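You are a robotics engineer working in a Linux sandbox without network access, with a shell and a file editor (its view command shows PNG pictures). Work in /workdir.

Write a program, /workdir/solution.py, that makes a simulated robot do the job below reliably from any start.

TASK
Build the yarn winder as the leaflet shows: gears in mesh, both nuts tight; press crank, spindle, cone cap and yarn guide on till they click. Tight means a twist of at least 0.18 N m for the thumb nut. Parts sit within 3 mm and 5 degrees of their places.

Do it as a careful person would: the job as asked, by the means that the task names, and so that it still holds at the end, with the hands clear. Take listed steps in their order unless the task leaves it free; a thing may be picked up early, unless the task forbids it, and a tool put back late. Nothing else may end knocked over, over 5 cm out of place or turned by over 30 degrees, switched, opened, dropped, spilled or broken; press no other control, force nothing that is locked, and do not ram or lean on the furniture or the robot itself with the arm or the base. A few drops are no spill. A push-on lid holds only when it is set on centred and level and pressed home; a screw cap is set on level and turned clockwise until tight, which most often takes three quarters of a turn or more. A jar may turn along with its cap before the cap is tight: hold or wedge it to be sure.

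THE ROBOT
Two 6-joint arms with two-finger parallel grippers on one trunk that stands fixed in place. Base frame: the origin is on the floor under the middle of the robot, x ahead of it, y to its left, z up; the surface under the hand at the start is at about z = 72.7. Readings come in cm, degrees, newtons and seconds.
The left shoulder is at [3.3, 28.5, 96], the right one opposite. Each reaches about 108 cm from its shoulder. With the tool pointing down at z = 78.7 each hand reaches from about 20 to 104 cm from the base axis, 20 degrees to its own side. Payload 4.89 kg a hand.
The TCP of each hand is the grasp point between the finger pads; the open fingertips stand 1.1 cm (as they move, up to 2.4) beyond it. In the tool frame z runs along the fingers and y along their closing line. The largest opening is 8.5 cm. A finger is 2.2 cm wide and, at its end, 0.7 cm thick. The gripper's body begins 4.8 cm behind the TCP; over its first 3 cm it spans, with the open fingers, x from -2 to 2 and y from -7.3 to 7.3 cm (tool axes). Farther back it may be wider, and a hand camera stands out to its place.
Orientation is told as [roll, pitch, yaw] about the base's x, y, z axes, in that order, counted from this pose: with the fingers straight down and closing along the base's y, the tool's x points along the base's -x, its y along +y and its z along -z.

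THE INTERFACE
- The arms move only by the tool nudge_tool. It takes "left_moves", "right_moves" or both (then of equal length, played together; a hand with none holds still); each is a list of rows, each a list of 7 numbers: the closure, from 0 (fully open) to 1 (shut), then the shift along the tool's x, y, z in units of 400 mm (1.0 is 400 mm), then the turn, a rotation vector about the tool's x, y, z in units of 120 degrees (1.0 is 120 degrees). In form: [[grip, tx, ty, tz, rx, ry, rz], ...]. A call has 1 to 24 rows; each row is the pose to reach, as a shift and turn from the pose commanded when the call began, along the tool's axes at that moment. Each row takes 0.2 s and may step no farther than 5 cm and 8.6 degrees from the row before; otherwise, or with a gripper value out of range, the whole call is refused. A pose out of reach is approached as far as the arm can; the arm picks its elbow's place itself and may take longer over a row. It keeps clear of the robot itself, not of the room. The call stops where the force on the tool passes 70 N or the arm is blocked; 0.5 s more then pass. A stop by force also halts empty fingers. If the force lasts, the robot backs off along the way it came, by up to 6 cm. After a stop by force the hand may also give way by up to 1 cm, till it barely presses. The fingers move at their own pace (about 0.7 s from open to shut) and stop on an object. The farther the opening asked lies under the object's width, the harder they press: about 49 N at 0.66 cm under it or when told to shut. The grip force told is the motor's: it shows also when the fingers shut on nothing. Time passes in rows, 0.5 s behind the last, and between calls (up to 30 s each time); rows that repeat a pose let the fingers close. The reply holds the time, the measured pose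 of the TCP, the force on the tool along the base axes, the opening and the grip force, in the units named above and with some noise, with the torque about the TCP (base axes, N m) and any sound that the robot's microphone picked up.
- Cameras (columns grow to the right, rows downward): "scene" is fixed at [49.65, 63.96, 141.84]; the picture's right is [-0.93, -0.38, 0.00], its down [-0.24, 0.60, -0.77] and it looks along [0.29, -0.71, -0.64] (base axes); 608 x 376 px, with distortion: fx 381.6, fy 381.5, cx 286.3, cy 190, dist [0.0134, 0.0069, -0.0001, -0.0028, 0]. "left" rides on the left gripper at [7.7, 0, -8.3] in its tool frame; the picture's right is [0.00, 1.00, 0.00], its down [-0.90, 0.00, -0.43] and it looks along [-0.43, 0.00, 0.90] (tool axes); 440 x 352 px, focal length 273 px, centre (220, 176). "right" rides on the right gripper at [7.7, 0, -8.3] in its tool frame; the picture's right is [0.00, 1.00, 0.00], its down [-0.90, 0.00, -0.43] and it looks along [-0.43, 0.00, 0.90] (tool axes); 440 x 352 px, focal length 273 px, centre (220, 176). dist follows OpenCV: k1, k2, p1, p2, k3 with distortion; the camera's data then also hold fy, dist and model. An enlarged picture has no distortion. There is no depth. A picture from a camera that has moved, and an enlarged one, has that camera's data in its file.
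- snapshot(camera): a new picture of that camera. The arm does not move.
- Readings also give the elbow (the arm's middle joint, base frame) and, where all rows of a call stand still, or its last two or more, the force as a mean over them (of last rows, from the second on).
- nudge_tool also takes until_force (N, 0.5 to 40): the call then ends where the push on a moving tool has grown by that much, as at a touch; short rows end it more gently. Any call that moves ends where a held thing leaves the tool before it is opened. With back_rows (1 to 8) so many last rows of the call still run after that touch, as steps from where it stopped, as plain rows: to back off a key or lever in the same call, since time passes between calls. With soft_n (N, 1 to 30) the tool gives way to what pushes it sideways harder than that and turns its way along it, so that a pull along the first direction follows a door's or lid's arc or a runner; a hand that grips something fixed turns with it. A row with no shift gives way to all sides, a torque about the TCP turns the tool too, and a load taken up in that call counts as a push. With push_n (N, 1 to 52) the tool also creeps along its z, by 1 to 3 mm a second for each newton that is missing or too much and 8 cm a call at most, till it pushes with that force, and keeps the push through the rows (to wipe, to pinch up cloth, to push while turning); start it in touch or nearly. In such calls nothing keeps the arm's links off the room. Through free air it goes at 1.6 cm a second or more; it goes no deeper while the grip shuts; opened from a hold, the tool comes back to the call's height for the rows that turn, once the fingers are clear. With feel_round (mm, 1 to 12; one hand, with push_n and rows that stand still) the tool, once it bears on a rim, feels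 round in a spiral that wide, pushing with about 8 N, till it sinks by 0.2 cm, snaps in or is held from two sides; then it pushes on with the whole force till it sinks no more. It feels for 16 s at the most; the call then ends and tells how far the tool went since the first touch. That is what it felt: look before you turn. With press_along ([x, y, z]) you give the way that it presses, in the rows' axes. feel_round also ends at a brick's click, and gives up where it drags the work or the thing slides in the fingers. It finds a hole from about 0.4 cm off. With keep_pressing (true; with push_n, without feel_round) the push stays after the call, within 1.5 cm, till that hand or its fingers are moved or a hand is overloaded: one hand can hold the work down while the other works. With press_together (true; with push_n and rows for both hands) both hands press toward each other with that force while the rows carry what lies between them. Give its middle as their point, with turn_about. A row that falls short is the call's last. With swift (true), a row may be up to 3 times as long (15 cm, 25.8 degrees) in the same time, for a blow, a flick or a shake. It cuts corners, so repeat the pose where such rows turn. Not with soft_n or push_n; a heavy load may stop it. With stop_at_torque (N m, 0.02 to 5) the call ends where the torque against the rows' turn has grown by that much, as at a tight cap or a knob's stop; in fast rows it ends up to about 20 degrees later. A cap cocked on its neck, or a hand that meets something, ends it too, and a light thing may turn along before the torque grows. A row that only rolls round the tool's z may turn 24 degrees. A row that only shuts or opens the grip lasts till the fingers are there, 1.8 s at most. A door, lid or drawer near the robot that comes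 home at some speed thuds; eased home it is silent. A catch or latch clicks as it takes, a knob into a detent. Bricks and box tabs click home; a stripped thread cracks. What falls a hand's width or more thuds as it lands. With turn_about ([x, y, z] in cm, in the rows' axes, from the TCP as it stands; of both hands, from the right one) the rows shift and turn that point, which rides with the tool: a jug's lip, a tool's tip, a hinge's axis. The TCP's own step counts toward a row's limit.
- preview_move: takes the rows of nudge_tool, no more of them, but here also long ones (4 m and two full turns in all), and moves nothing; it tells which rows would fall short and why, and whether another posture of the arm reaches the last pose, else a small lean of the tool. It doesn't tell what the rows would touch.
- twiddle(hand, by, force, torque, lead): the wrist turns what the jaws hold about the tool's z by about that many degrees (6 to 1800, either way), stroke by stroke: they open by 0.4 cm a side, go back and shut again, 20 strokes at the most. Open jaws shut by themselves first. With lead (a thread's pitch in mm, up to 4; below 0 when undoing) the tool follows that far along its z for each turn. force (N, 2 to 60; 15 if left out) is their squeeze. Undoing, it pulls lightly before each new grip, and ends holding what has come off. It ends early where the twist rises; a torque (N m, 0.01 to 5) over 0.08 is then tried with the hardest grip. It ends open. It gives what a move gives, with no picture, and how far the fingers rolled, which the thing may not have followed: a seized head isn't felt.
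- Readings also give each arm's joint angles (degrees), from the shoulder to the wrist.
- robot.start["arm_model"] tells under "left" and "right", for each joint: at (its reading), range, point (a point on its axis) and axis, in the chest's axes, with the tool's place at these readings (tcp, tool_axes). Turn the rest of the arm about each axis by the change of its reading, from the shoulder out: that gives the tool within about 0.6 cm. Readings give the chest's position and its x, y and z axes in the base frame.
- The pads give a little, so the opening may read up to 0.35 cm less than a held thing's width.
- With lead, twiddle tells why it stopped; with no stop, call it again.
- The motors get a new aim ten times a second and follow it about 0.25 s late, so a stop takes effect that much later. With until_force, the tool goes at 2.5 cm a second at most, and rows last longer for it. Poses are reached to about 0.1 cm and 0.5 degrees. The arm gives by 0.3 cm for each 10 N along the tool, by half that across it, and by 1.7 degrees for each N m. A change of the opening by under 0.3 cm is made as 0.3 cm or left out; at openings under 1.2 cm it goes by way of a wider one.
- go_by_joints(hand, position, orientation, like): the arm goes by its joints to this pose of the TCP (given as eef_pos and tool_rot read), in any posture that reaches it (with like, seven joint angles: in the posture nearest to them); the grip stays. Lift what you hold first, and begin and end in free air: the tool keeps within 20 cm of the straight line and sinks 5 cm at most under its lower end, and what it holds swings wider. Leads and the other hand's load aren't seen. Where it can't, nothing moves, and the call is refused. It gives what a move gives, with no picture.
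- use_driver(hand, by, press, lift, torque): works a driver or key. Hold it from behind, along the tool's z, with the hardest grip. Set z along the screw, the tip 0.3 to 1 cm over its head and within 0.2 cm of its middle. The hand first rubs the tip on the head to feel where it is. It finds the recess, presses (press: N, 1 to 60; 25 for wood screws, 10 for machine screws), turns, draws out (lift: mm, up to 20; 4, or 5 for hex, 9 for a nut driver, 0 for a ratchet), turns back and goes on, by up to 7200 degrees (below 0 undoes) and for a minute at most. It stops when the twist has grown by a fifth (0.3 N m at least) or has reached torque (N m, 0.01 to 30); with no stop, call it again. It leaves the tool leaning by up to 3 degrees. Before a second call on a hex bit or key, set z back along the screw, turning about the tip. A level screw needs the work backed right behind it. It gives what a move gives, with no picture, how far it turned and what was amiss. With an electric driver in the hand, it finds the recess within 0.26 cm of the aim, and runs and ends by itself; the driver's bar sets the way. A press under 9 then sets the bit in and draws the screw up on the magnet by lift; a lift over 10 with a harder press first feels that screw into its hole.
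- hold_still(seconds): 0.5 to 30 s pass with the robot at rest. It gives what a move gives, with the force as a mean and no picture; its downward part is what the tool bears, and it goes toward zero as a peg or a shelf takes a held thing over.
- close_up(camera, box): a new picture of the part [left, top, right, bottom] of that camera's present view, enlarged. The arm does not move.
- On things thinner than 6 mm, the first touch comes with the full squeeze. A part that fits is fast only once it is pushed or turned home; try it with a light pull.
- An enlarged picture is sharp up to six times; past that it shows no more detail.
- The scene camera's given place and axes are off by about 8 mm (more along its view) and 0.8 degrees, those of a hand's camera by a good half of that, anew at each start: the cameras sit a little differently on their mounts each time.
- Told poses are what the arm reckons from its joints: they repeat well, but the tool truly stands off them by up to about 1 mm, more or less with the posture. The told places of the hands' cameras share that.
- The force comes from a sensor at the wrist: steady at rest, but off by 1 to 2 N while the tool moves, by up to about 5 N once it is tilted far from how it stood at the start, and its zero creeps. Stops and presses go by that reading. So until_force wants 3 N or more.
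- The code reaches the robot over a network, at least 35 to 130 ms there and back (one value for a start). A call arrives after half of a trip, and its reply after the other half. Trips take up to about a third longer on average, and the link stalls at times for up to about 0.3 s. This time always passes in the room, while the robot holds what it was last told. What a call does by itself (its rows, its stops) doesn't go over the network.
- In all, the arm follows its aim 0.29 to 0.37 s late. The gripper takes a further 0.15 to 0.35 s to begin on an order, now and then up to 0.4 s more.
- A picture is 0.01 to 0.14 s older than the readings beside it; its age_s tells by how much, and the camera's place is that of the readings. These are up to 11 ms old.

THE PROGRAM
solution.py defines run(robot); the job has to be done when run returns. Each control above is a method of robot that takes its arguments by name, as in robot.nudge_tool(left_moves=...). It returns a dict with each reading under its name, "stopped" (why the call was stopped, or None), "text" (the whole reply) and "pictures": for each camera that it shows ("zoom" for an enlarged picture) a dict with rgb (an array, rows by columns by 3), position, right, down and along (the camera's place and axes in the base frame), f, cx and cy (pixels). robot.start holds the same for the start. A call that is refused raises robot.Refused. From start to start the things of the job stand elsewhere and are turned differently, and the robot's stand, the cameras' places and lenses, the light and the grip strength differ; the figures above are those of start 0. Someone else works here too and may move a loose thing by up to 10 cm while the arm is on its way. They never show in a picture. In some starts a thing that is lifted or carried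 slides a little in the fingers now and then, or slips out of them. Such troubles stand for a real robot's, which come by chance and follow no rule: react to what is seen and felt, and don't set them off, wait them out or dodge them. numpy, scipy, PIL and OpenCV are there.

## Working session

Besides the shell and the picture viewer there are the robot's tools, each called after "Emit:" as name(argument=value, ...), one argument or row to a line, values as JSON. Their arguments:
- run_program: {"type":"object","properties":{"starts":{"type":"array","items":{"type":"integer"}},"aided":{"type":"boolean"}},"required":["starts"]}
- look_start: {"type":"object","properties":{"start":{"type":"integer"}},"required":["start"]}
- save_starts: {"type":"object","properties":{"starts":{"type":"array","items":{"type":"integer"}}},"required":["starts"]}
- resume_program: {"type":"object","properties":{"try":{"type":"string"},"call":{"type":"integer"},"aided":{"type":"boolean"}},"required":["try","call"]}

Start 0 reads:
time_s: 0.0
left_eef_pos: [58.23, 17.98, 107.24]
left_tool_rot: [0.0, 0.1, 0.0]
left_wrist_force: [0.0, 0.0, 0.0]
left_moment: [0.0, 0.0, 0.0]
left_opening: 8.53
left_grasp_force: 0.1
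left_joint angles: [11.3, 9.9, 0.0, 89.6, 99.4, 90.0, 11.2]
left_elbow: [12.99, 39.9, 137.89]
right_eef_pos: [64.74, -31.83, 106.81]
right_tool_rot: [0.0, -0.1, 0.0]
right_wrist_force: [0.0, 0.0, 0.0]
right_moment: [0.0, 0.0, 0.0]
right_opening: 8.53
right_grasp_force: 0.0
right_joint angles: [-3.2, 12.7, 0.0, 86.7, 99.5, 90.0, -3.2]
right_elbow: [15.42, -41.8, 137.52]
chest position: [-0.01, 0.01, 95.99]
chest axes: [[1.0, 0.0005, 0.0], [-0.0005, 1.0, 0.0], [0.0, 0.0, 1.0]]
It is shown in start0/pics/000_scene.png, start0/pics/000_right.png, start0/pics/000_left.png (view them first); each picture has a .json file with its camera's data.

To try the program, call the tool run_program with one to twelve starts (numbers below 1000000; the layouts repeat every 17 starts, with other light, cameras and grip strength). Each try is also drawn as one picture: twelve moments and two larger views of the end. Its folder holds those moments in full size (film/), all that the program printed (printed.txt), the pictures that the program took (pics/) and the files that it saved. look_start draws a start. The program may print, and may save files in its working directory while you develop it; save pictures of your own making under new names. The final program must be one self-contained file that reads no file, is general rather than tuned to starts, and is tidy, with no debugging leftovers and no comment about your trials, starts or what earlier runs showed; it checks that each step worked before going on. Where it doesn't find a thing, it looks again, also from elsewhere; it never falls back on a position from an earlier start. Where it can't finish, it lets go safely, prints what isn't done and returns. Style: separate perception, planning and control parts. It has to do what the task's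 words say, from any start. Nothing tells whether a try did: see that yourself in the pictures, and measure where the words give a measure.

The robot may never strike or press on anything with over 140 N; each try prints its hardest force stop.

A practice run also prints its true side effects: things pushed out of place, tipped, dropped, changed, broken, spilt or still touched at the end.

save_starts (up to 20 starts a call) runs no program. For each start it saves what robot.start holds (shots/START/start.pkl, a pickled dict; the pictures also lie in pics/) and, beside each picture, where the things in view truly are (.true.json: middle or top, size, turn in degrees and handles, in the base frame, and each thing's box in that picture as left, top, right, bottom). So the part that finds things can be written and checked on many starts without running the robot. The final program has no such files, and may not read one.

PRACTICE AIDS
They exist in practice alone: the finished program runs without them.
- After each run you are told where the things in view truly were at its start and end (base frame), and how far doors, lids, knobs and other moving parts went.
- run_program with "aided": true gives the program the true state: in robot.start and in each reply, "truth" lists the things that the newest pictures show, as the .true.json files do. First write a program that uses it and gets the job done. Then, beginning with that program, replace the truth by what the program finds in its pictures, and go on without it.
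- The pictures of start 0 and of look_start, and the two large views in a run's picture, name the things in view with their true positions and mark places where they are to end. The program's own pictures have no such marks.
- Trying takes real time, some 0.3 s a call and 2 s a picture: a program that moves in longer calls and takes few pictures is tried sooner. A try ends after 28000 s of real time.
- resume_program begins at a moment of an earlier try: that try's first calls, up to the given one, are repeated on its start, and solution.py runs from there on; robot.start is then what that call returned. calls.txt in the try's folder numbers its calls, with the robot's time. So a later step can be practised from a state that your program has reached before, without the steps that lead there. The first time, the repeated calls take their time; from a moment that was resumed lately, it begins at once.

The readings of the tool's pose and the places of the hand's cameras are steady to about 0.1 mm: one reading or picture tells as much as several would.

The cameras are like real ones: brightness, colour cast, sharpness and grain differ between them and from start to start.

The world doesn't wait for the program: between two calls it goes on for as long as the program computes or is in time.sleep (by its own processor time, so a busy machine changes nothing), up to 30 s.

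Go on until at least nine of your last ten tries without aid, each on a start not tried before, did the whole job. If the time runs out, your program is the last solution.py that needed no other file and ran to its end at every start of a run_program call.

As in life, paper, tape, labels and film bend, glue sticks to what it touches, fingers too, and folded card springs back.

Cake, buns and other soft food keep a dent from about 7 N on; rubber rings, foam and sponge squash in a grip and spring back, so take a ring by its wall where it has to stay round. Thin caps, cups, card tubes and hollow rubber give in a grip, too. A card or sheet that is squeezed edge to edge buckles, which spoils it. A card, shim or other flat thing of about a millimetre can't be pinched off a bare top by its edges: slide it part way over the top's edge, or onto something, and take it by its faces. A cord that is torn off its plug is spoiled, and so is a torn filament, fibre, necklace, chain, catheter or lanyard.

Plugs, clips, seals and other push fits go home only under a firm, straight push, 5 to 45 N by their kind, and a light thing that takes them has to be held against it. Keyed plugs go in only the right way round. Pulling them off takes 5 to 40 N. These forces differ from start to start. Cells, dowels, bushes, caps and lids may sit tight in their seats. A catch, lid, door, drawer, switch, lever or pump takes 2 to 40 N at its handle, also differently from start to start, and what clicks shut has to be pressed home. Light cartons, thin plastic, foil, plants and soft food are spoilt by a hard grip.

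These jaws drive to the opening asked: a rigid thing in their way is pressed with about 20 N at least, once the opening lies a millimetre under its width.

```bash
cd /workdir && ls -laR . | head -50 && cat start0/pics/*.json; nproc; python3 -c "import cv2,scipy,numpy;print(cv2.__version__,scipy.__version__,numpy.__version__)"
```

```text
.:
total 16
drwxr-xr-x  4 agent agent 4096 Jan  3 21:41 .
drwxr-xr-x 22 root  root  4096 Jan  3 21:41 ..
drwxr-xr-x  2 agent agent 4096 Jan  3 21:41 pics
drwxr-xr-x  3 agent agent 4096 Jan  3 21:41 start0

./pics:
total 8
drwxr-xr-x 2 agent agent 4096 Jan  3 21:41 .
drwxr-xr-x 4 agent agent 4096 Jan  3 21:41 ..

./start0:
total 12
drwxr-xr-x 3 agent agent 4096 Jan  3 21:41 .
drwxr-xr-x 4 agent agent 4096 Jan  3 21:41 ..
drwxr-xr-x 2 agent agent 4096 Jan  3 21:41 pics

./start0/pics:
total 832
drwxr-xr-x 2 agent agent   4096 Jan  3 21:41 .
drwxr-xr-x 3 agent agent   4096 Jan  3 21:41 ..
-rw-r--r-- 1 agent agent    188 Jan  1  1970 000_left.json
-rw-r--r-- 1 agent agent 218104 Jan  1  1970 000_left.png
-rw-r--r-- 1 agent agent    193 Jan  1  1970 000_right.json
-rw-r--r-- 1 agent agent 204749 Jan  1  1970 000_right.png
-rw-r--r-- 1 agent agent    275 Jan  1  1970 000_scene.json
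-rw-r--r-- 1 agent agent 403779 Jan  1  1970 000_scene.png
{"position": [50.63, 17.9, 115.53], "right": [-0.0005, 1.0, 0.001], "down": [0.9035, 0.0, 0.4287], "along": [0.4287, 0.0011, -0.9035], "f": 273.4, "cx": 220.0, "cy": 176.0, "age_s": 0.106}{"position": [57.0, -31.83, 115.15], "right": [-0.0006, 1.0, 0.0004], "down": [0.9025, 0.0003, 0.4307], "along": [0.4307, 0.0006, -0.9025], "f": 273.4, "cx": 220.0, "cy": 176.0, "age_s": 0.122}{"position": [49.65, 63.96, 141.84], "right": [-0.9261, -0.3772, 0.0], "down": [-0.2427, 0.5959, -0.7655], "along": [0.2887, -0.709, -0.6434], "f": 381.6, "cx": 286.3, "cy": 190.0, "fy": 381.5, "dist": [0.0134, 0.0069, -0.0001, -0.0028, 0], "model": "radial", "age_s": 0.128}2
4.12.0 1.16.1 2.3.5
```

View /workdir/start0/pics/000_scene.png

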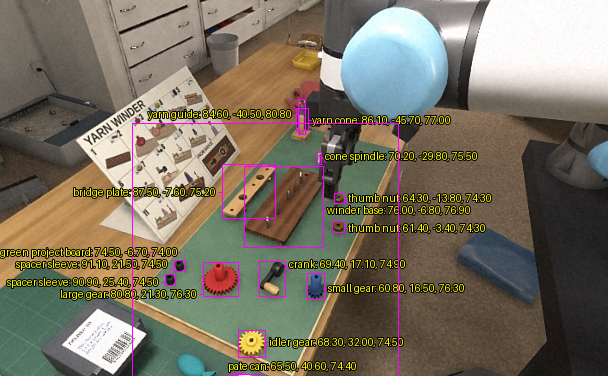

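View /workdir/start0/pics/000_left.png

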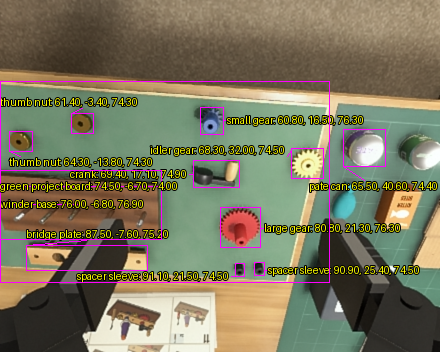

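View /workdir/start0/pics/000_right.png

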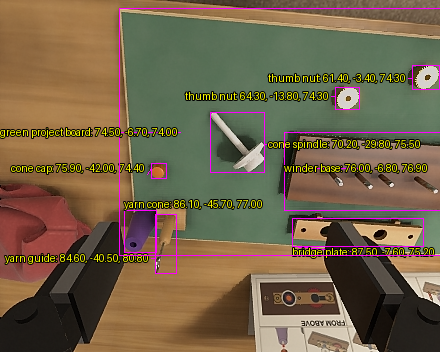

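Emit:
save_starts(
  starts=[0,1,2,3,4,5,6,7,8,9,10,11,12,13,14,15,16],
)

```text
shots/0: start.pkl, pics/000_scene.true.json, pics/000_right.true.json, pics/000_left.true.json
shots/1: start.pkl, pics/000_scene.true.json, pics/000_right.true.json, pics/000_left.true.json
shots/2: start.pkl, pics/000_scene.true.json, pics/000_right.true.json, pics/000_left.true.json
shots/3: start.pkl, pics/000_scene.true.json, pics/000_right.true.json, pics/000_left.true.json
shots/4: start.pkl, pics/000_scene.true.json, pics/000_right.true.json, pics/000_left.true.json
shots/5: start.pkl, pics/000_scene.true.json, pics/000_right.true.json, pics/000_left.true.json
shots/6: start.pkl, pics/000_scene.true.json, pics/000_right.true.json, pics/000_left.true.json
shots/7: start.pkl, pics/000_scene.true.json, pics/000_right.true.json, pics/000_left.true.json
shots/8: start.pkl, pics/000_scene.true.json, pics/000_right.true.json, pics/000_left.true.json
shots/9: start.pkl, pics/000_scene.true.json, pics/000_right.true.json, pics/000_left.true.json
shots/10: start.pkl, pics/000_scene.true.json, pics/000_right.true.json, pics/000_left.true.json
shots/11: start.pkl, pics/000_scene.true.json, pics/000_right.true.json, pics/000_left.true.json
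shots/12: start.pkl, pics/000_scene.true.json, pics/000_right.true.json, pics/000_left.true.json
shots/13: start.pkl, pics/000_scene.true.json, pics/000_right.true.json, pics/000_left.true.json
shots/14: start.pkl, pics/000_scene.true.json, pics/000_right.true.json, pics/000_left.true.json
shots/15: start.pkl, pics/000_scene.true.json, pics/000_right.true.json, pics/000_left.true.json
shots/16: start.pkl, pics/000_scene.true.json, pics/000_right.true.json, pics/000_left.true.json
```

```bash
cd /workdir && cat > solution.py <<'E'
import pickle
def run(robot):
    print({k:v for k,v in robot.start.items() if k!='pictures'})
    r=robot.close_up(camera='scene',box=[70,55,260,250])
    print(r['text'])
    print({k:(v if k!='rgb' else v.shape) for k,v in r['pictures']['zoom'].items()})
    r=robot.close_up(camera='scene',box=[80,90,170,170])
    r=robot.close_up(camera='scene',box=[215,150,335,260])
    r=robot.close_up(camera='right',box=[280,120,440,260])
    r=robot.close_up(camera='right',box=[110,100,280,280])
    r=robot.close_up(camera='left',box=[170,100,340,285])
E
```

```text
(no output)
```

Emit:
run_program(
  starts=[0],
  aided=true,
)

```text
start 0: the program ran to its end; ended at 1 s after 6 calls; force stops 0; side effects: none; picture: runs/002_start0/film.png
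truly, at the start (base frame, cm): large gear middle [80.8, 21.3, 76.3], turned -136.0 degrees; idler gear middle [68.3, 32.0, 74.5], turned 164.0 degrees; small gear middle [60.8, 16.5, 76.3], turned 48.0 degrees; spacer sleeve middle [90.9, 25.4, 74.5], turned -48.0 degrees; spacer sleeve middle [91.1, 21.5, 74.5], turned 34.0 degrees; bridge plate middle [87.5, -7.6, 75.2], turned -94.0 degrees; yarn cone middle [86.1, -45.7, 77.0], turned -21.0 degrees; thumb nut middle [64.3, -13.8, 74.3], turned -32.0 degrees; thumb nut middle [61.4, -3.4, 74.3], turned 51.0 degrees; crank middle [69.4, 17.1, 74.9], turned -103.0 degrees; cone spindle middle [70.2, -29.8, 75.5], turned -137.0 degrees; cone cap middle [75.9, -42.0, 74.4], turned 144.0 degrees; yarn guide middle [84.6, -40.5, 80.8], turned -94.0 degrees; pate can middle [65.5, 40.6, 74.4], turned -94.0 degrees; winder base middle [76.0, -6.8, 76.9], turned -94.0 degrees; green project board middle [74.5, -6.7, 74.0], turned -94.0 degrees
truly, at the end (base frame, cm): large gear middle [80.8, 21.3, 76.3], turned -136.0 degrees; idler gear middle [68.3, 32.0, 74.5], turned 164.0 degrees; small gear middle [60.8, 16.5, 76.3], turned 48.0 degrees; spacer sleeve middle [90.9, 25.4, 74.5], turned -48.0 degrees; spacer sleeve middle [91.1, 21.5, 74.5], turned 34.0 degrees; bridge plate middle [87.5, -7.6, 75.2], turned -94.0 degrees; yarn cone middle [86.1, -45.7, 77.0], turned -21.0 degrees; thumb nut middle [64.3, -13.8, 74.3], turned -32.0 degrees; thumb nut middle [61.4, -3.4, 74.3], turned 51.0 degrees; crank middle [69.4, 17.1, 74.9], turned -103.0 degrees; cone spindle middle [70.2, -29.8, 75.5], turned -137.0 degrees; cone cap middle [75.9, -42.0, 74.4], turned 144.0 degrees; yarn guide middle [84.6, -40.5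, 80.8], turned -94.0 degrees; pate can middle [65.5, 40.6, 74.4], turned -94.0 degrees; winder base middle [76.0, -6.8, 76.9], turned -94.0 degrees; green project board middle [74.5, -6.7, 74.0], turned -94.0 degrees
 {'name': 'cone spindle', 'centre': [70.2, -29.8, 75.5], 'size': [5.6, 5.6, 10.2], 'yaw': -137.0, 'tilt': 106, 'foot_top_z': [71.4, 79.6]}, {'name': 'cone cap', 'centre': [75.9, -42.0, 74.4], 'size': [2.2, 2.2, 1.6], 'yaw': 144.0, 'tilt': 0, 'foot_top_z': [73.6, 75.2]}, {'name': 'yarn guide', 'centre': [84.6, -40.5, 80.8], 'size': [1.8, 2.3, 13.5], 'yaw': -94.0, 'tilt': 0, 'foot_top_z': [74.0, 87.5]}, {'name': 'pate can', 'centre': [65.5, 40.6, 74.4], 'size': [5.3, 5.2, 3.0], 'yaw': -94.0, 'tilt': 0, 'foot_top_z': [72.9, 75.9]}, {'name': 'winder base', 'centre': [76.0, -6.8, 76.9], 'size': [27.6, 11.0, 6.6], 'yaw': -94.0, 'tilt': 0, 'foot_top_z': [73.6, 80.2]}, {'name': 'green project board', 'centre': [74.5, -6.7, 74.0], 'size': [80.0, 37.0, 2.5], 'yaw': -94.0, 'tilt': 0, 'foot_top_z': [72.7, 75.2]}], 'arm_model': {'left': {'at': [11.25, 9.86, 0.0, 89.57, 99.37, 90.04, 11.25], 'range': [[-170.0, 170.0], [-95.0, 112.0], [0.0, 0.0], [2.0, 164.0], [-66.0, 273.0], [-170.0, 170.0], [-175.0, 175.0]], 'point': [[6.0, 42.0, 0.0], [3.31, 28.47, 0.0], [3.31, 28.47, 0.0], [13.0, 39.89, 41.87], [50.93, 32.35, 35.45], [48.45, 19.89, 35.45], [58.25, 17.95, 25.44]], 'axis': [[0.0, 0.0, -1.0], [0.1951, 0.9808, 0.0], [0.0, 0.0, 0.0], [0.1951, 0.9808, 0.0], [-0.1951, -0.9808, 0.0], [0.9808, -0.1951, -0.0011], [0.0009, -0.0008, 1.0]], 'slides': [False, False, False, False, False, False, False], 'tcp': [58.24, 17.96, 11.24], 'tool_axes': [[-1.0, 0.0, 0.0009], [0.0, 1.0, 0.0008], [-0.0009, 0.0008, -1.0]]}, 'right': {'at': [-3.18, 12.73, 0.0, 86.74, 99.53, 89.98, -3.18], 'range':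 [[-170.0, 170.0], [-95.0, 112.0], [0.0, 0.0], [2.0, 164.0], [-66.0, 273.0], [-170.0, 170.0], [-175.0, 175.0]], 'point': [[6.0, -42.0, 0.0], [6.77, -28.22, 0.0], [6.77, -28.22, 0.0], [15.39, -41.82, 41.45], [54.0, -43.97, 35.0], [54.7, -31.29, 35.0], [64.7, -31.84, 25.02]], 'axis': [[0.0, 0.0, 1.0], [0.0555, 0.9985, 0.0], [0.0, 0.0, 0.0], [0.0555, 0.9985, 0.0], [-0.0555, -0.9985, 0.0], [-0.9985, 0.0555, -0.001], [0.001, 0.0003, -1.0]], 'slides': [False, False, False, False, False, False, False], 'tcp': [64.71, -31.84, 10.81], 'tool_axes': [[-1.0, 0.0, -0.001], [0.0, 1.0, 0.0003], [0.001, 0.0003, -1.0]]}}}
1.94 times; it has an f, cx and cy of its own
{'position': array([ 49.65,  63.96, 141.84]), 'right': array([-0.9261, -0.3772,  0.    ]), 'down': array([-0.2427,  0.5959, -0.7655]), 'along': array([ 0.2887, -0.709 , -0.6434]), 'f': 740.1, 'cx': 537.0, 'cy': 261.2, 'age_s': 0.118, 'rgb': (378, 608, 3)}
```

```bash
cd /workdir && ls -R runs | head -50; cat runs/002_start0/printed.txt | head -c 7000; echo; cat shots/0/pics/000_scene.true.json
```

```text
runs:
002_start0

runs/002_start0:
calls.txt
film
film.png
pics
printed.txt
solution.py

runs/002_start0/film:
00_0s.png
01_0s.png
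02_0s.png
03_0s.png
04_0s.png
05_0s.png
06_1s.png
07_1s.png
08_1s.png
09_1s.png
10_1s.png
11_1s.png

runs/002_start0/pics:
000_left.json
000_left.png
000_right.json
000_right.png
000_scene.json
000_scene.png
001_zoom.json
001_zoom.png
002_zoom.json
002_zoom.png
003_zoom.json
003_zoom.png
004_zoom.json
004_zoom.png
005_zoom.json
005_zoom.png
006_zoom.json
006_zoom.png
{'stopped': None, 'text': 'time_s: 0.0\nleft_eef_pos: [58.23, 17.98, 107.24]\nleft_tool_rot: [0.0, 0.1, 0.0]\nleft_wrist_force: [0.0, 0.0, 0.0]\nleft_moment: [0.0, 0.0, 0.0]\nleft_opening: 8.53\nleft_grasp_force: 0.1\nleft_joint angles: [11.3, 9.9, 0.0, 89.6, 99.4, 90.0, 11.2]\nleft_elbow: [12.99, 39.9, 137.89]\nright_eef_pos: [64.74, -31.83, 106.81]\nright_tool_rot: [0.0, -0.1, 0.0]\nright_wrist_force: [0.0, 0.0, 0.0]\nright_moment: [0.0, 0.0, 0.0]\nright_opening: 8.53\nright_grasp_force: 0.0\nright_joint angles: [-3.2, 12.7, 0.0, 86.7, 99.5, 90.0, -3.2]\nright_elbow: [15.42, -41.8, 137.52]\nchest position: [-0.01, 0.01, 95.99]\nchest axes: [[1.0, 0.0005, 0.0], [-0.0005, 1.0, 0.0], [0.0, 0.0, 1.0]]', 'time_s': 0.0, 'left_eef_pos': [58.23, 17.98, 107.24], 'left_tool_rot': [0.0, 0.1, 0.0], 'left_wrist_force': [0.0, 0.0, 0.0], 'left_moment': [0.0, 0.0, 0.0], 'left_opening': 8.53, 'left_grasp_force': 0.1, 'left_joint angles': [11.3, 9.9, 0.0, 89.6, 99.4, 90.0, 11.2], 'left_elbow': [12.99, 39.9, 137.89], 'right_eef_pos': [64.74, -31.83, 106.81], 'right_tool_rot': [0.0, -0.1, 0.0], 'right_wrist_force': [0.0, 0.0, 0.0], 'right_moment': [0.0, 0.0, 0.0], 'right_opening': 8.53, 'right_grasp_force': 0.0, 'right_joint angles': [-3.2, 12.7, 0.0, 86.7, 99.5, 90.0, -3.2], 'right_elbow': [15.42, -41.8, 137.52], 'chest position': [-0.01, 0.01, 95.99], 'chest axes': [[1.0, 0.0005, 0.0], [-0.0005, 1.0, 0.0], [0.0, 0.0, 1.0]],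 'truth': [{'name': 'large gear', 'centre': [80.8, 21.3, 76.3], 'size': [7.4, 7.4, 5.3], 'yaw': -136.0, 'tilt': 0, 'foot_top_z': [73.6, 78.9]}, {'name': 'idler gear', 'centre': [68.3, 32.0, 74.5], 'size': [5.0, 4.9, 1.7], 'yaw': 164.0, 'tilt': 0, 'foot_top_z': [73.6, 75.3]}, {'name': 'small gear', 'centre': [60.8, 16.5, 76.3], 'size': [3.4, 3.4, 5.3], 'yaw': 48.0, 'tilt': 0, 'foot_top_z': [73.6, 78.9]}, {'name': 'spacer sleeve', 'centre': [90.9, 25.4, 74.5], 'size': [1.8, 1.7, 1.8], 'yaw': -48.0, 'tilt': 0, 'foot_top_z': [73.6, 75.4]}, {'name': 'spacer sleeve', 'centre': [91.1, 21.5, 74.5], 'size': [1.8, 1.7, 1.8], 'yaw': 34.0, 'tilt': 0, 'foot_top_z': [73.6, 75.4]}, {'name': 'bridge plate', 'centre': [87.5, -7.6, 75.2], 'size': [22.2, 4.0, 0.8], 'yaw': -94.0, 'tilt': 0, 'foot_top_z': [74.8, 75.6]}, {'name': 'yarn cone', 'centre': [86.1, -45.7, 77.0], 'size': [4.4, 4.4, 6.8], 'yaw': -21.0, 'tilt': 0, 'foot_top_z': [73.6, 80.4]}, {'name': 'thumb nut', 'centre': [64.3, -13.8, 74.3], 'size': [2.9, 2.9, 1.4], 'yaw': -32.0, 'tilt': 0, 'foot_top_z': [73.6, 75.0]}, {'name': 'thumb nut', 'centre': [61.4, -3.4, 74.3], 'size': [2.9, 2.9, 1.4], 'yaw': 51.0, 'tilt': 0, 'foot_top_z': [73.6, 75.0]}, {'name': 'crank', 'centre': [69.4, 17.1, 74.9], 'size': [7.1, 3.2, 4.2], 'yaw': -103.0, 'tilt': 90, 'foot_top_z': [72.8, 77.0]}, {'name': 'cone spindle', 'centre': [70.2, -29.8, 75.5], 'size': [5.6, 5.6, 10.2], 'yaw': -137.0, 'tilt': 106, 'foot_top_z': [71.4, 79.6]}, {'name': 'cone cap', 'centre': [75.9, -42.0, 74.4], 'size': [2.2, 2.2, 1.6], 'yaw': 144.0, 'tilt': 0, 'foot_top_z': [73.6, 75.2]}, {'name': 'yarn guide', 'centre': [84.6, -40.5, 80.8], 'size': [1.8, 2.3, 13.5], 'yaw': -94.0, 'tilt': 0, 'foot_top_z': [74.0, 87.5]}, {'name': 'pate can', 'centre': [65.5, 40.6, 74.4], 'size': [5.3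, 5.2, 3.0], 'yaw': -94.0, 'tilt': 0, 'foot_top_z': [72.9, 75.9]}, {'name': 'winder base', 'centre': [76.0, -6.8, 76.9], 'size': [27.6, 11.0, 6.6], 'yaw': -94.0, 'tilt': 0, 'foot_top_z': [73.6, 80.2]}, {'name': 'green project board', 'centre': [74.5, -6.7, 74.0], 'size': [80.0, 37.0, 2.5], 'yaw': -94.0, 'tilt': 0, 'foot_top_z': [72.7, 75.2]}], 'arm_model': {'left': {'at': [11.25, 9.86, 0.0, 89.57, 99.37, 90.04, 11.25], 'range': [[-170.0, 170.0], [-95.0, 112.0], [0.0, 0.0], [2.0, 164.0], [-66.0, 273.0], [-170.0, 170.0], [-175.0, 175.0]], 'point': [[6.0, 42.0, 0.0], [3.31, 28.47, 0.0], [3.31, 28.47, 0.0], [13.0, 39.89, 41.87], [50.93, 32.35, 35.45], [48.45, 19.89, 35.45], [58.25, 17.95, 25.44]], 'axis': [[0.0, 0.0, -1.0], [0.1951, 0.9808, 0.0], [0.0, 0.0, 0.0], [0.1951, 0.9808, 0.0], [-0.1951, -0.9808, 0.0], [0.9808, -0.1951, -0.0011], [0.0009, -0.0008, 1.0]], 'slides': [False, False, False, False, False, False, False], 'tcp': [58.24, 17.96, 11.24], 'tool_axes': [[-1.0, 0.0, 0.0009], [0.0, 1.0, 0.0008], [-0.0009, 0.0008, -1.0]]}, 'right': {'at': [-3.18, 12.73, 0.0, 86.74, 99.53, 89.98, -3.18], 'range': [[-170.0, 170.0], [-95.0, 112.0], [0.0, 0.0], [2.0, 164.0], [-66.0, 273.0], [-170.0, 170.0], [-175.0, 175.0]], 'point': [[6.0, -42.0, 0.0], [6.77, -28.22, 0.0], [6.77, -28.22, 0.0], [15.39, -41.82, 41.45], [54.0, -43.97, 35.0], [54.7, -31.29, 35.0], [64.7, -31.84, 25.02]], 'axis': [[0.0, 0.0, 1.0], [0.0555, 0.9985, 0.0], [0.0, 0.0, 0.0], [0.0555, 0.9985, 0.0], [-0.0555, -0.9985, 0.0], [-0.9985, 0.0555, -0.001], [0.001, 0.0003, -1.0]], 'slides': [False, False, False, False, False, False, False], 'tcp': [64.71, -31.84, 10.81], 'tool_axes': [[-1.0, 0.0, -0.001], [0.0, 1.0, 0.0003], [0.001, 0.0003, -1.0]]}}}
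1.94 times; it has an f, cx and cy of its own
{'position': array([ 49.65,  63.96, 141.84]), 'right': array([-0.9261, -0.3772,  0.    ]), 'down': array([-0.2427,  0.5959, -0.7655]), 'along': array([ 0.2887, -0.709 , -0.6434]), 'f': 740.1, 'cx': 537.0, 'cy': 261.2, 'age_s': 0.118, 'rgb': (378, 608, 3)}

{"time_s": 0.0, "things": [{"name": "large gear", "centre": [80.8, 21.3, 76.3], "size": [7.4, 7.4, 5.3], "yaw": -136.0, "tilt": 0, "foot_top_z": [73.6, 78.9], "box": [203, 262, 238, 296]}, {"name": "idler gear", "centre": [68.3, 32.0, 74.5], "size": [5.0, 4.9, 1.7], "yaw": 164.0, "tilt": 0, "foot_top_z": [73.6, 75.3], "box": [238, 330, 265, 357]}, {"name": "small gear", "centre": [60.8, 16.5, 76.3], "size": [3.4, 3.4, 5.3], "yaw": 48.0, "tilt": 0, "foot_top_z": [73.6, 78.9], "box": [307, 273, 324, 299]}, {"name": "spacer sleeve", "centre": [90.9, 25.4, 74.5], "size": [1.8, 1.7, 1.8], "yaw": -48.0, "tilt": 0, "foot_top_z": [73.6, 75.4], "box": [165, 274, 175, 285]}, {"name": "spacer sleeve", "centre": [91.1, 21.5, 74.5], "size": [1.8, 1.7, 1.8], "yaw": 34.0, "tilt": 0, "foot_top_z": [73.6, 75.4], "box": [174, 260, 185, 271]}, {"name": "bridge plate", "centre": [87.5, -7.6, 75.2], "size": [22.2, 4.0, 0.8], "yaw": -94.0, "tilt": 0, "foot_top_z": [74.8, 75.6], "box": [222, 164, 275, 218]}, {"name": "yarn cone", "centre": [86.1, -45.7, 77.0], "size": [4.4, 4.4, 6.8], "yaw": -21.0, "tilt": 0, "foot_top_z": [73.6, 80.4], "box": [296, 108, 308, 130]}, {"name": "thumb nut", "centre": [64.3, -13.8, 74.3], "size": [2.9, 2.9, 1.4], "yaw": -32.0, "tilt": 0, "foot_top_z": [73.6, 75.0], "box": [334, 193, 344, 203]}, {"name": "thumb nut", "centre": [61.4, -3.4, 74.3], "size": [2.9, 2.9, 1.4], "yaw": 51.0, "tilt": 0, "foot_top_z": [73.6, 75.0], "box": [332, 221, 344, 232]}, {"name": "crank",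 "centre": [69.4, 17.1, 74.9], "size": [7.1, 3.2, 4.2], "yaw": -103.0, "tilt": 90, "foot_top_z": [72.8, 77.0], "box": [259, 261, 285, 296]}, {"name": "cone spindle", "centre": [70.2, -29.8, 75.5], "size": [5.6, 5.6, 10.2], "yaw": -137.0, "tilt": 106, "foot_top_z": [71.4, 79.6], "box": [317, 152, 321, 164]}, {"name": "cone cap", "centre": [75.9, -42.0, 74.4], "size": [2.2, 2.2, 1.6], "yaw": 144.0, "tilt": 0, "foot_top_z": [73.6, 75.2]}, {"name": "yarn guide", "centre": [84.6, -40.5, 80.8], "size": [1.8, 2.3, 13.5], "yaw": -94.0, "tilt": 0, "foot_top_z": [74.0, 87.5], "box": [298, 99, 305, 134]}, {"name": "pate can", "centre": [65.5, 40.6, 74.4], "size": [5.3, 5.2, 3.0], "yaw": -94.0, "tilt": 0, "foot_top_z": [72.9, 75.9], "box": [228, 374, 260, 392]}, {"name": "winder base", "centre": [76.0, -6.8, 76.9], "size": [27.6, 11.0, 6.6], "yaw": -94.0, "tilt": 0, "foot_top_z": [73.6, 80.2], "box": [244, 166, 323, 247]}, {"name": "green project board", "centre": [74.5, -6.7, 74.0], "size": [80.0, 37.0, 2.5], "yaw": -94.0, "tilt": 0, "foot_top_z": [72.7, 75.2], "box": [132, 123, 398, 379]}]}
```

View /workdir/runs/002_start0/pics/001_zoom.png

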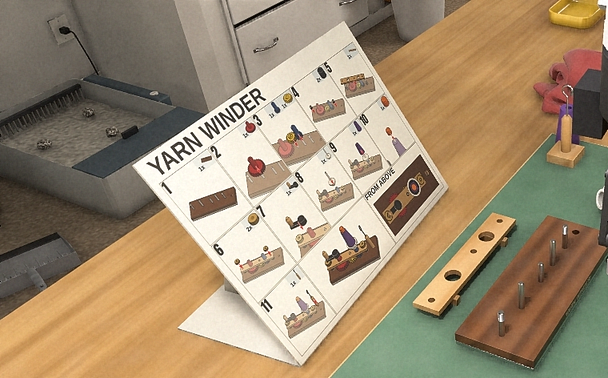

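View /workdir/runs/002_start0/pics/003_zoom.png

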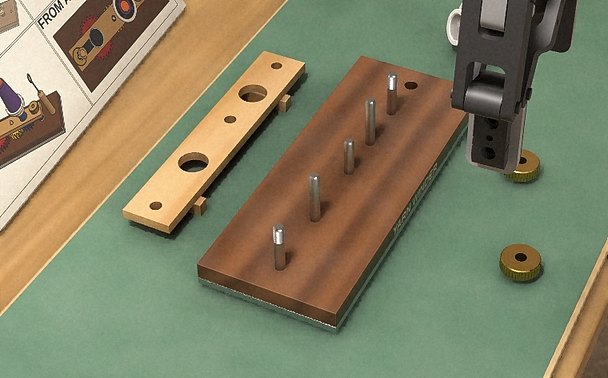

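View /workdir/runs/002_start0/pics/005_zoom.png

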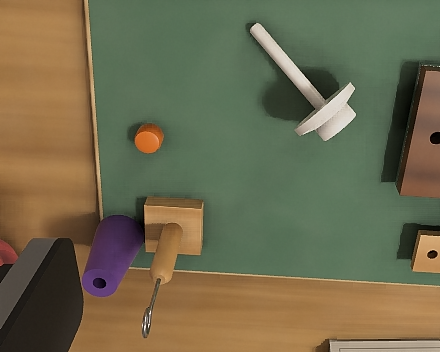

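View /workdir/runs/002_start0/pics/006_zoom.png

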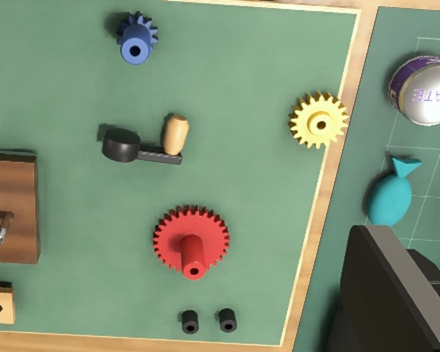

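View /workdir/runs/002_start0/film.png

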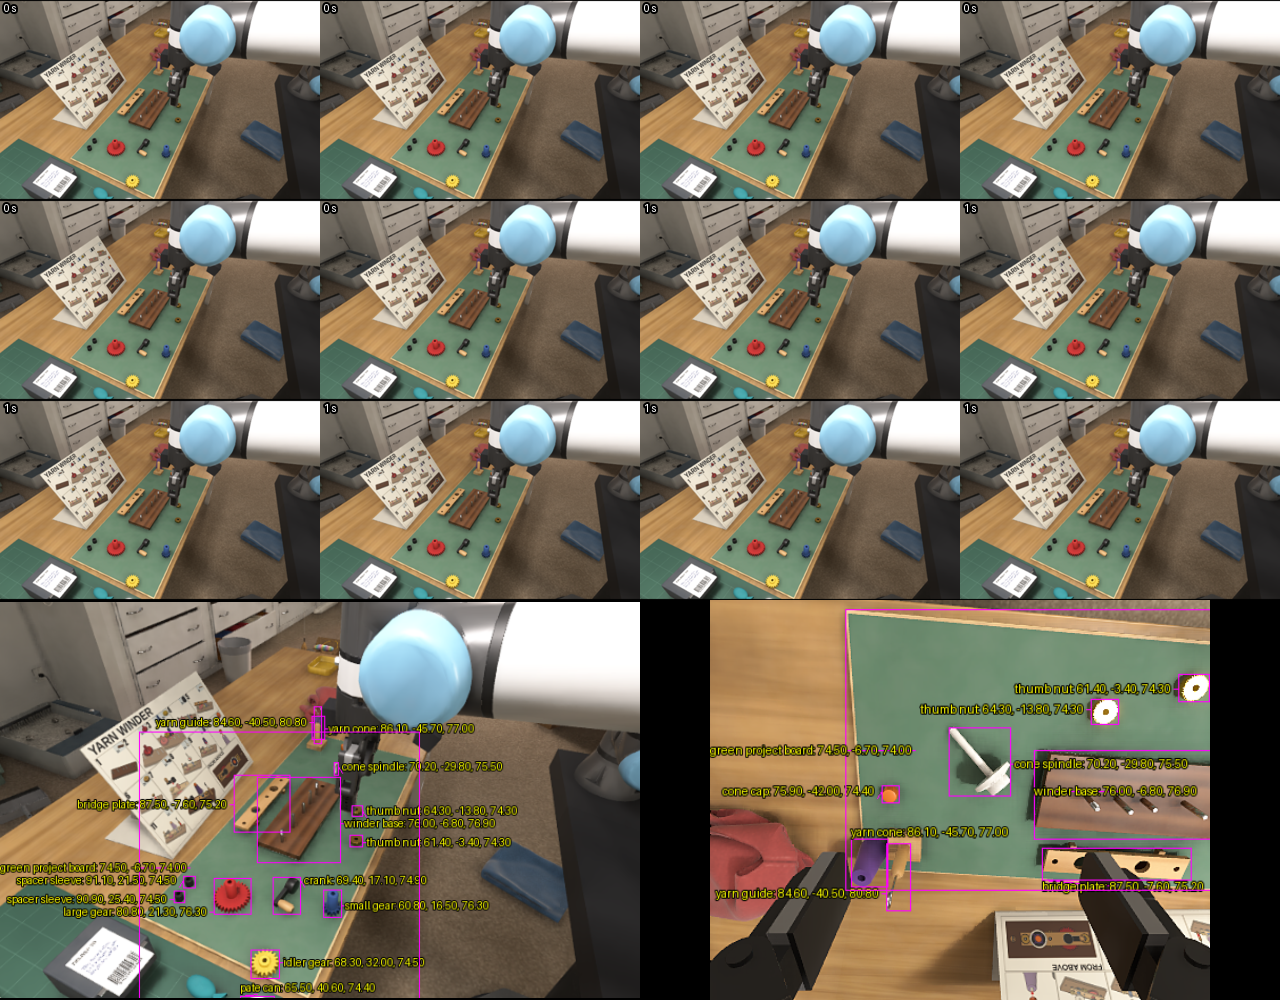

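```bash
cd /workdir && cat > lay.py <<'E'
import json,pickle,numpy as np
from PIL import Image
def truth(s):
    d={}
    for c in ('scene','left','right'):
        for t in json.load(open(f'shots/{s}/pics/000_{c}.true.json'))['things']:
            d[(t['name'],tuple(t['centre']))]=t
    return list(d.values())
if __name__=='__main__':
  names={}
  for s in range(17):
    T=truth(s)
    b=[t for t in T if t['name']=='winder base'][0]
    a=np.radians(b['yaw']);R=np.array([[np.cos(a),np.sin(a)],[-np.sin(a),np.cos(a)]])
    for t in T:
        l=R@(np.array(t['centre'][:2])-b['centre'][:2])
        names.setdefault(t['name'],[]).append((s,t['centre'],np.round(l,1).tolist(),t['size'],t['yaw'],t['tilt'],round(t['foot_top_z'][0]-b['foot_top_z'][0],1)))
    st=pickle.load(open(f'shots/{s}/start.pkl','rb'))
    print(s,st['left_eef_pos'],st['right_eef_pos'],st['chest position'],st['pictures']['scene']['position'],st['pictures']['left']['f'],st['pictures']['right']['f'],st['pictures']['left']['rgb'].shape)
  for n,v in names.items():
    print(n, v[0][3], len(v))
    if len(v)<10: continue
    for x in v: print('   ',x[0],x[1],x[2],x[3] if x[3]!=v[0][3] else '',*x[4:])
  ims=[Image.open(f'shots/{s}/pics/000_scene.png') for s in range(17)]
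  for k in range(2):
    W=Image.new('RGB',(608*3,376*3))
    for i,im in enumerate(ims[k*9:k*9+9]): W.paste(im,(608*(i%3),376*(i//3)))
    W.save(f'/tmp/sc{k}.png')
E
python3 lay.py
```

```text
0 [58.23, 17.98, 107.24] [64.74, -31.83, 106.81] [-0.01, 0.01, 95.99] [ 49.65  63.96 141.84] 273.4 273.4 (352, 440, 3)
1 [61.81, 33.26, 106.47] [54.02, -14.98, 105.64] [-0.01, -0.0, 96.0] [ 39.39  -1.31 173.42] 273.4 273.4 (352, 440, 3)Traceback (most recent call last):
  File "/workdir/lay.py", line 13, in <module>
    b=[t for t in T if t['name']=='winder base'][0]
      ~~~~~~~~~~~~~~~~~~~~~~~~~~~~~~~~~~~~~~~~~~^^^
IndexError: list index out of range
```

View /tmp/sc0.png

```text
The path /tmp/sc0.png does not exist. Please provide a valid path.
```

View /tmp/sc1.png

```text
The path /tmp/sc1.png does not exist. Please provide a valid path.
```

```bash
cd /workdir && sed -i "s/b=\[t for t in T if t\['name'\]=='winder base'\]\[0\]/b=[t for t in T if t['name']=='green project board'][0]/" lay.py && python3 lay.py
```

```text
0 [58.23, 17.98, 107.24] [64.74, -31.83, 106.81] [-0.01, 0.01, 95.99] [ 49.65  63.96 141.84] 273.4 273.4 (352, 440, 3)Traceback (most recent call last):
  File "/workdir/lay.py", line 13, in <module>
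    b=[t for t in T if t['name']=='green project board'][0]
      ~~~~~~~~~~~~~~~~~~~~~~~~~~~~~~~~~~~~~~~~~~~~~~~~~~^^^
IndexError: list index out of range
```

View /tmp/sc0.png

```text
The path /tmp/sc0.png does not exist. Please provide a valid path.
```

View /tmp/sc1.png

```text
The path /tmp/sc1.png does not exist. Please provide a valid path.
```

```bash
cd /workdir && python3 -c "
from lay import *
for s in range(17):
    print(s,[t['name'] for t in truth(s)])
ims=[Image.open(f'shots/{s}/pics/000_scene.png') for s in range(17)]
for k in range(2):
    W=Image.new('RGB',(608*3,376*3))
    for i,im in enumerate(ims[k*9:k*9+9]): W.paste(im,(608*(i%3),376*(i//3)))
    W.save(f'/tmp/sc{k}.png')
"
```

```text
0 ['large gear', 'idler gear', 'small gear', 'spacer sleeve', 'spacer sleeve', 'bridge plate', 'yarn cone', 'thumb nut', 'thumb nut', 'crank', 'cone spindle', 'cone cap', 'yarn guide', 'pate can', 'winder base', 'green project board']
1 ['large gear', 'idler gear', 'small gear', 'spacer sleeve', 'spacer sleeve', 'bridge plate', 'yarn cone', 'thumb nut', 'thumb nut', 'crank', 'cone spindle', 'cone cap', 'yarn guide', 'pate can', 'toy fish', 'winder base']
2 ['large gear', 'idler gear', 'small gear', 'spacer sleeve', 'spacer sleeve', 'bridge plate', 'yarn cone', 'thumb nut', 'thumb nut', 'crank', 'cone spindle', 'cone cap', 'yarn guide']
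3 ['large gear', 'idler gear', 'small gear', 'spacer sleeve', 'spacer sleeve', 'bridge plate', 'yarn cone', 'thumb nut', 'thumb nut', 'crank', 'cone spindle', 'cone cap', 'yarn guide', 'pate can', 'toy fish', 'catnip tin']
4 ['large gear', 'idler gear', 'small gear', 'spacer sleeve', 'spacer sleeve', 'bridge plate', 'yarn cone', 'thumb nut', 'thumb nut', 'crank', 'cone spindle', 'cone cap', 'yarn guide', 'pate can', 'winder base', 'green project board']
5 ['large gear', 'idler gear', 'small gear', 'spacer sleeve', 'spacer sleeve', 'bridge plate', 'yarn cone', 'thumb nut', 'thumb nut', 'crank', 'cone spindle', 'cone cap', 'yarn guide', 'toy fish', 'winder base', 'address label']
6 ['large gear', 'idler gear', 'small gear', 'spacer sleeve', 'spacer sleeve', 'bridge plate', 'yarn cone', 'thumb nut', 'thumb nut', 'crank', 'cone spindle', 'cone cap', 'yarn guide', 'pate can', 'winder base', 'green project board']
7 ['large gear', 'idler gear', 'small gear', 'spacer sleeve', 'spacer sleeve', 'bridge plate', 'yarn cone', 'thumb nut', 'thumb nut', 'crank', 'cone spindle', 'cone cap', 'yarn guide', 'winder base', 'green project board', 'red shorts']
8 ['large gear', 'idler gear', 'small gear', 'spacer sleeve', 'spacer sleeve', 'bridge plate', 'yarn cone', 'thumb nut', 'thumb nut', 'crank', 'cone spindle', 'cone cap', 'yarn guide', 'winder base', 'green project board', 'pate can']
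9 ['large gear', 'idler gear', 'small gear', 'spacer sleeve', 'spacer sleeve', 'bridge plate', 'yarn cone', 'thumb nut', 'thumb nut', 'crank', 'cone spindle', 'cone cap', 'yarn guide']
10 ['large gear', 'idler gear', 'small gear', 'spacer sleeve', 'spacer sleeve', 'bridge plate', 'yarn cone', 'thumb nut', 'thumb nut', 'crank', 'cone spindle', 'cone cap', 'yarn guide', 'pate can', 'winder base', 'yarn winder leaflet']
11 ['large gear', 'idler gear', 'small gear', 'spacer sleeve', 'spacer sleeve', 'bridge plate', 'yarn cone', 'thumb nut', 'thumb nut', 'crank', 'cone spindle', 'cone cap', 'yarn guide', 'address label', 'toy fish', 'pate can']
12 ['large gear', 'idler gear', 'small gear', 'spacer sleeve', 'spacer sleeve', 'bridge plate', 'yarn cone', 'thumb nut', 'thumb nut', 'crank', 'cone spindle', 'cone cap', 'yarn guide', 'pate can', 'winder base', 'green project board']
13 ['large gear', 'idler gear', 'small gear', 'spacer sleeve', 'spacer sleeve', 'bridge plate', 'yarn cone', 'thumb nut', 'thumb nut', 'crank', 'cone spindle', 'cone cap', 'yarn guide', 'pate can', 'winder base', 'green project board']
14 ['large gear', 'idler gear', 'small gear', 'spacer sleeve', 'spacer sleeve', 'bridge plate', 'yarn cone', 'thumb nut', 'thumb nut', 'crank', 'cone spindle', 'cone cap', 'yarn guide', 'winder base', 'pate can', 'green project board']
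15 ['large gear', 'idler gear', 'small gear', 'spacer sleeve', 'spacer sleeve', 'bridge plate', 'yarn cone', 'thumb nut', 'thumb nut', 'crank', 'cone spindle', 'cone cap', 'yarn guide', 'pate can', 'toy fish', 'address label']
16 ['large gear', 'idler gear', 'small gear', 'spacer sleeve', 'spacer sleeve', 'bridge plate', 'yarn cone', 'thumb nut', 'thumb nut', 'crank', 'cone spindle', 'cone cap', 'yarn guide', 'pate can', 'winder base', 'green project board']
```

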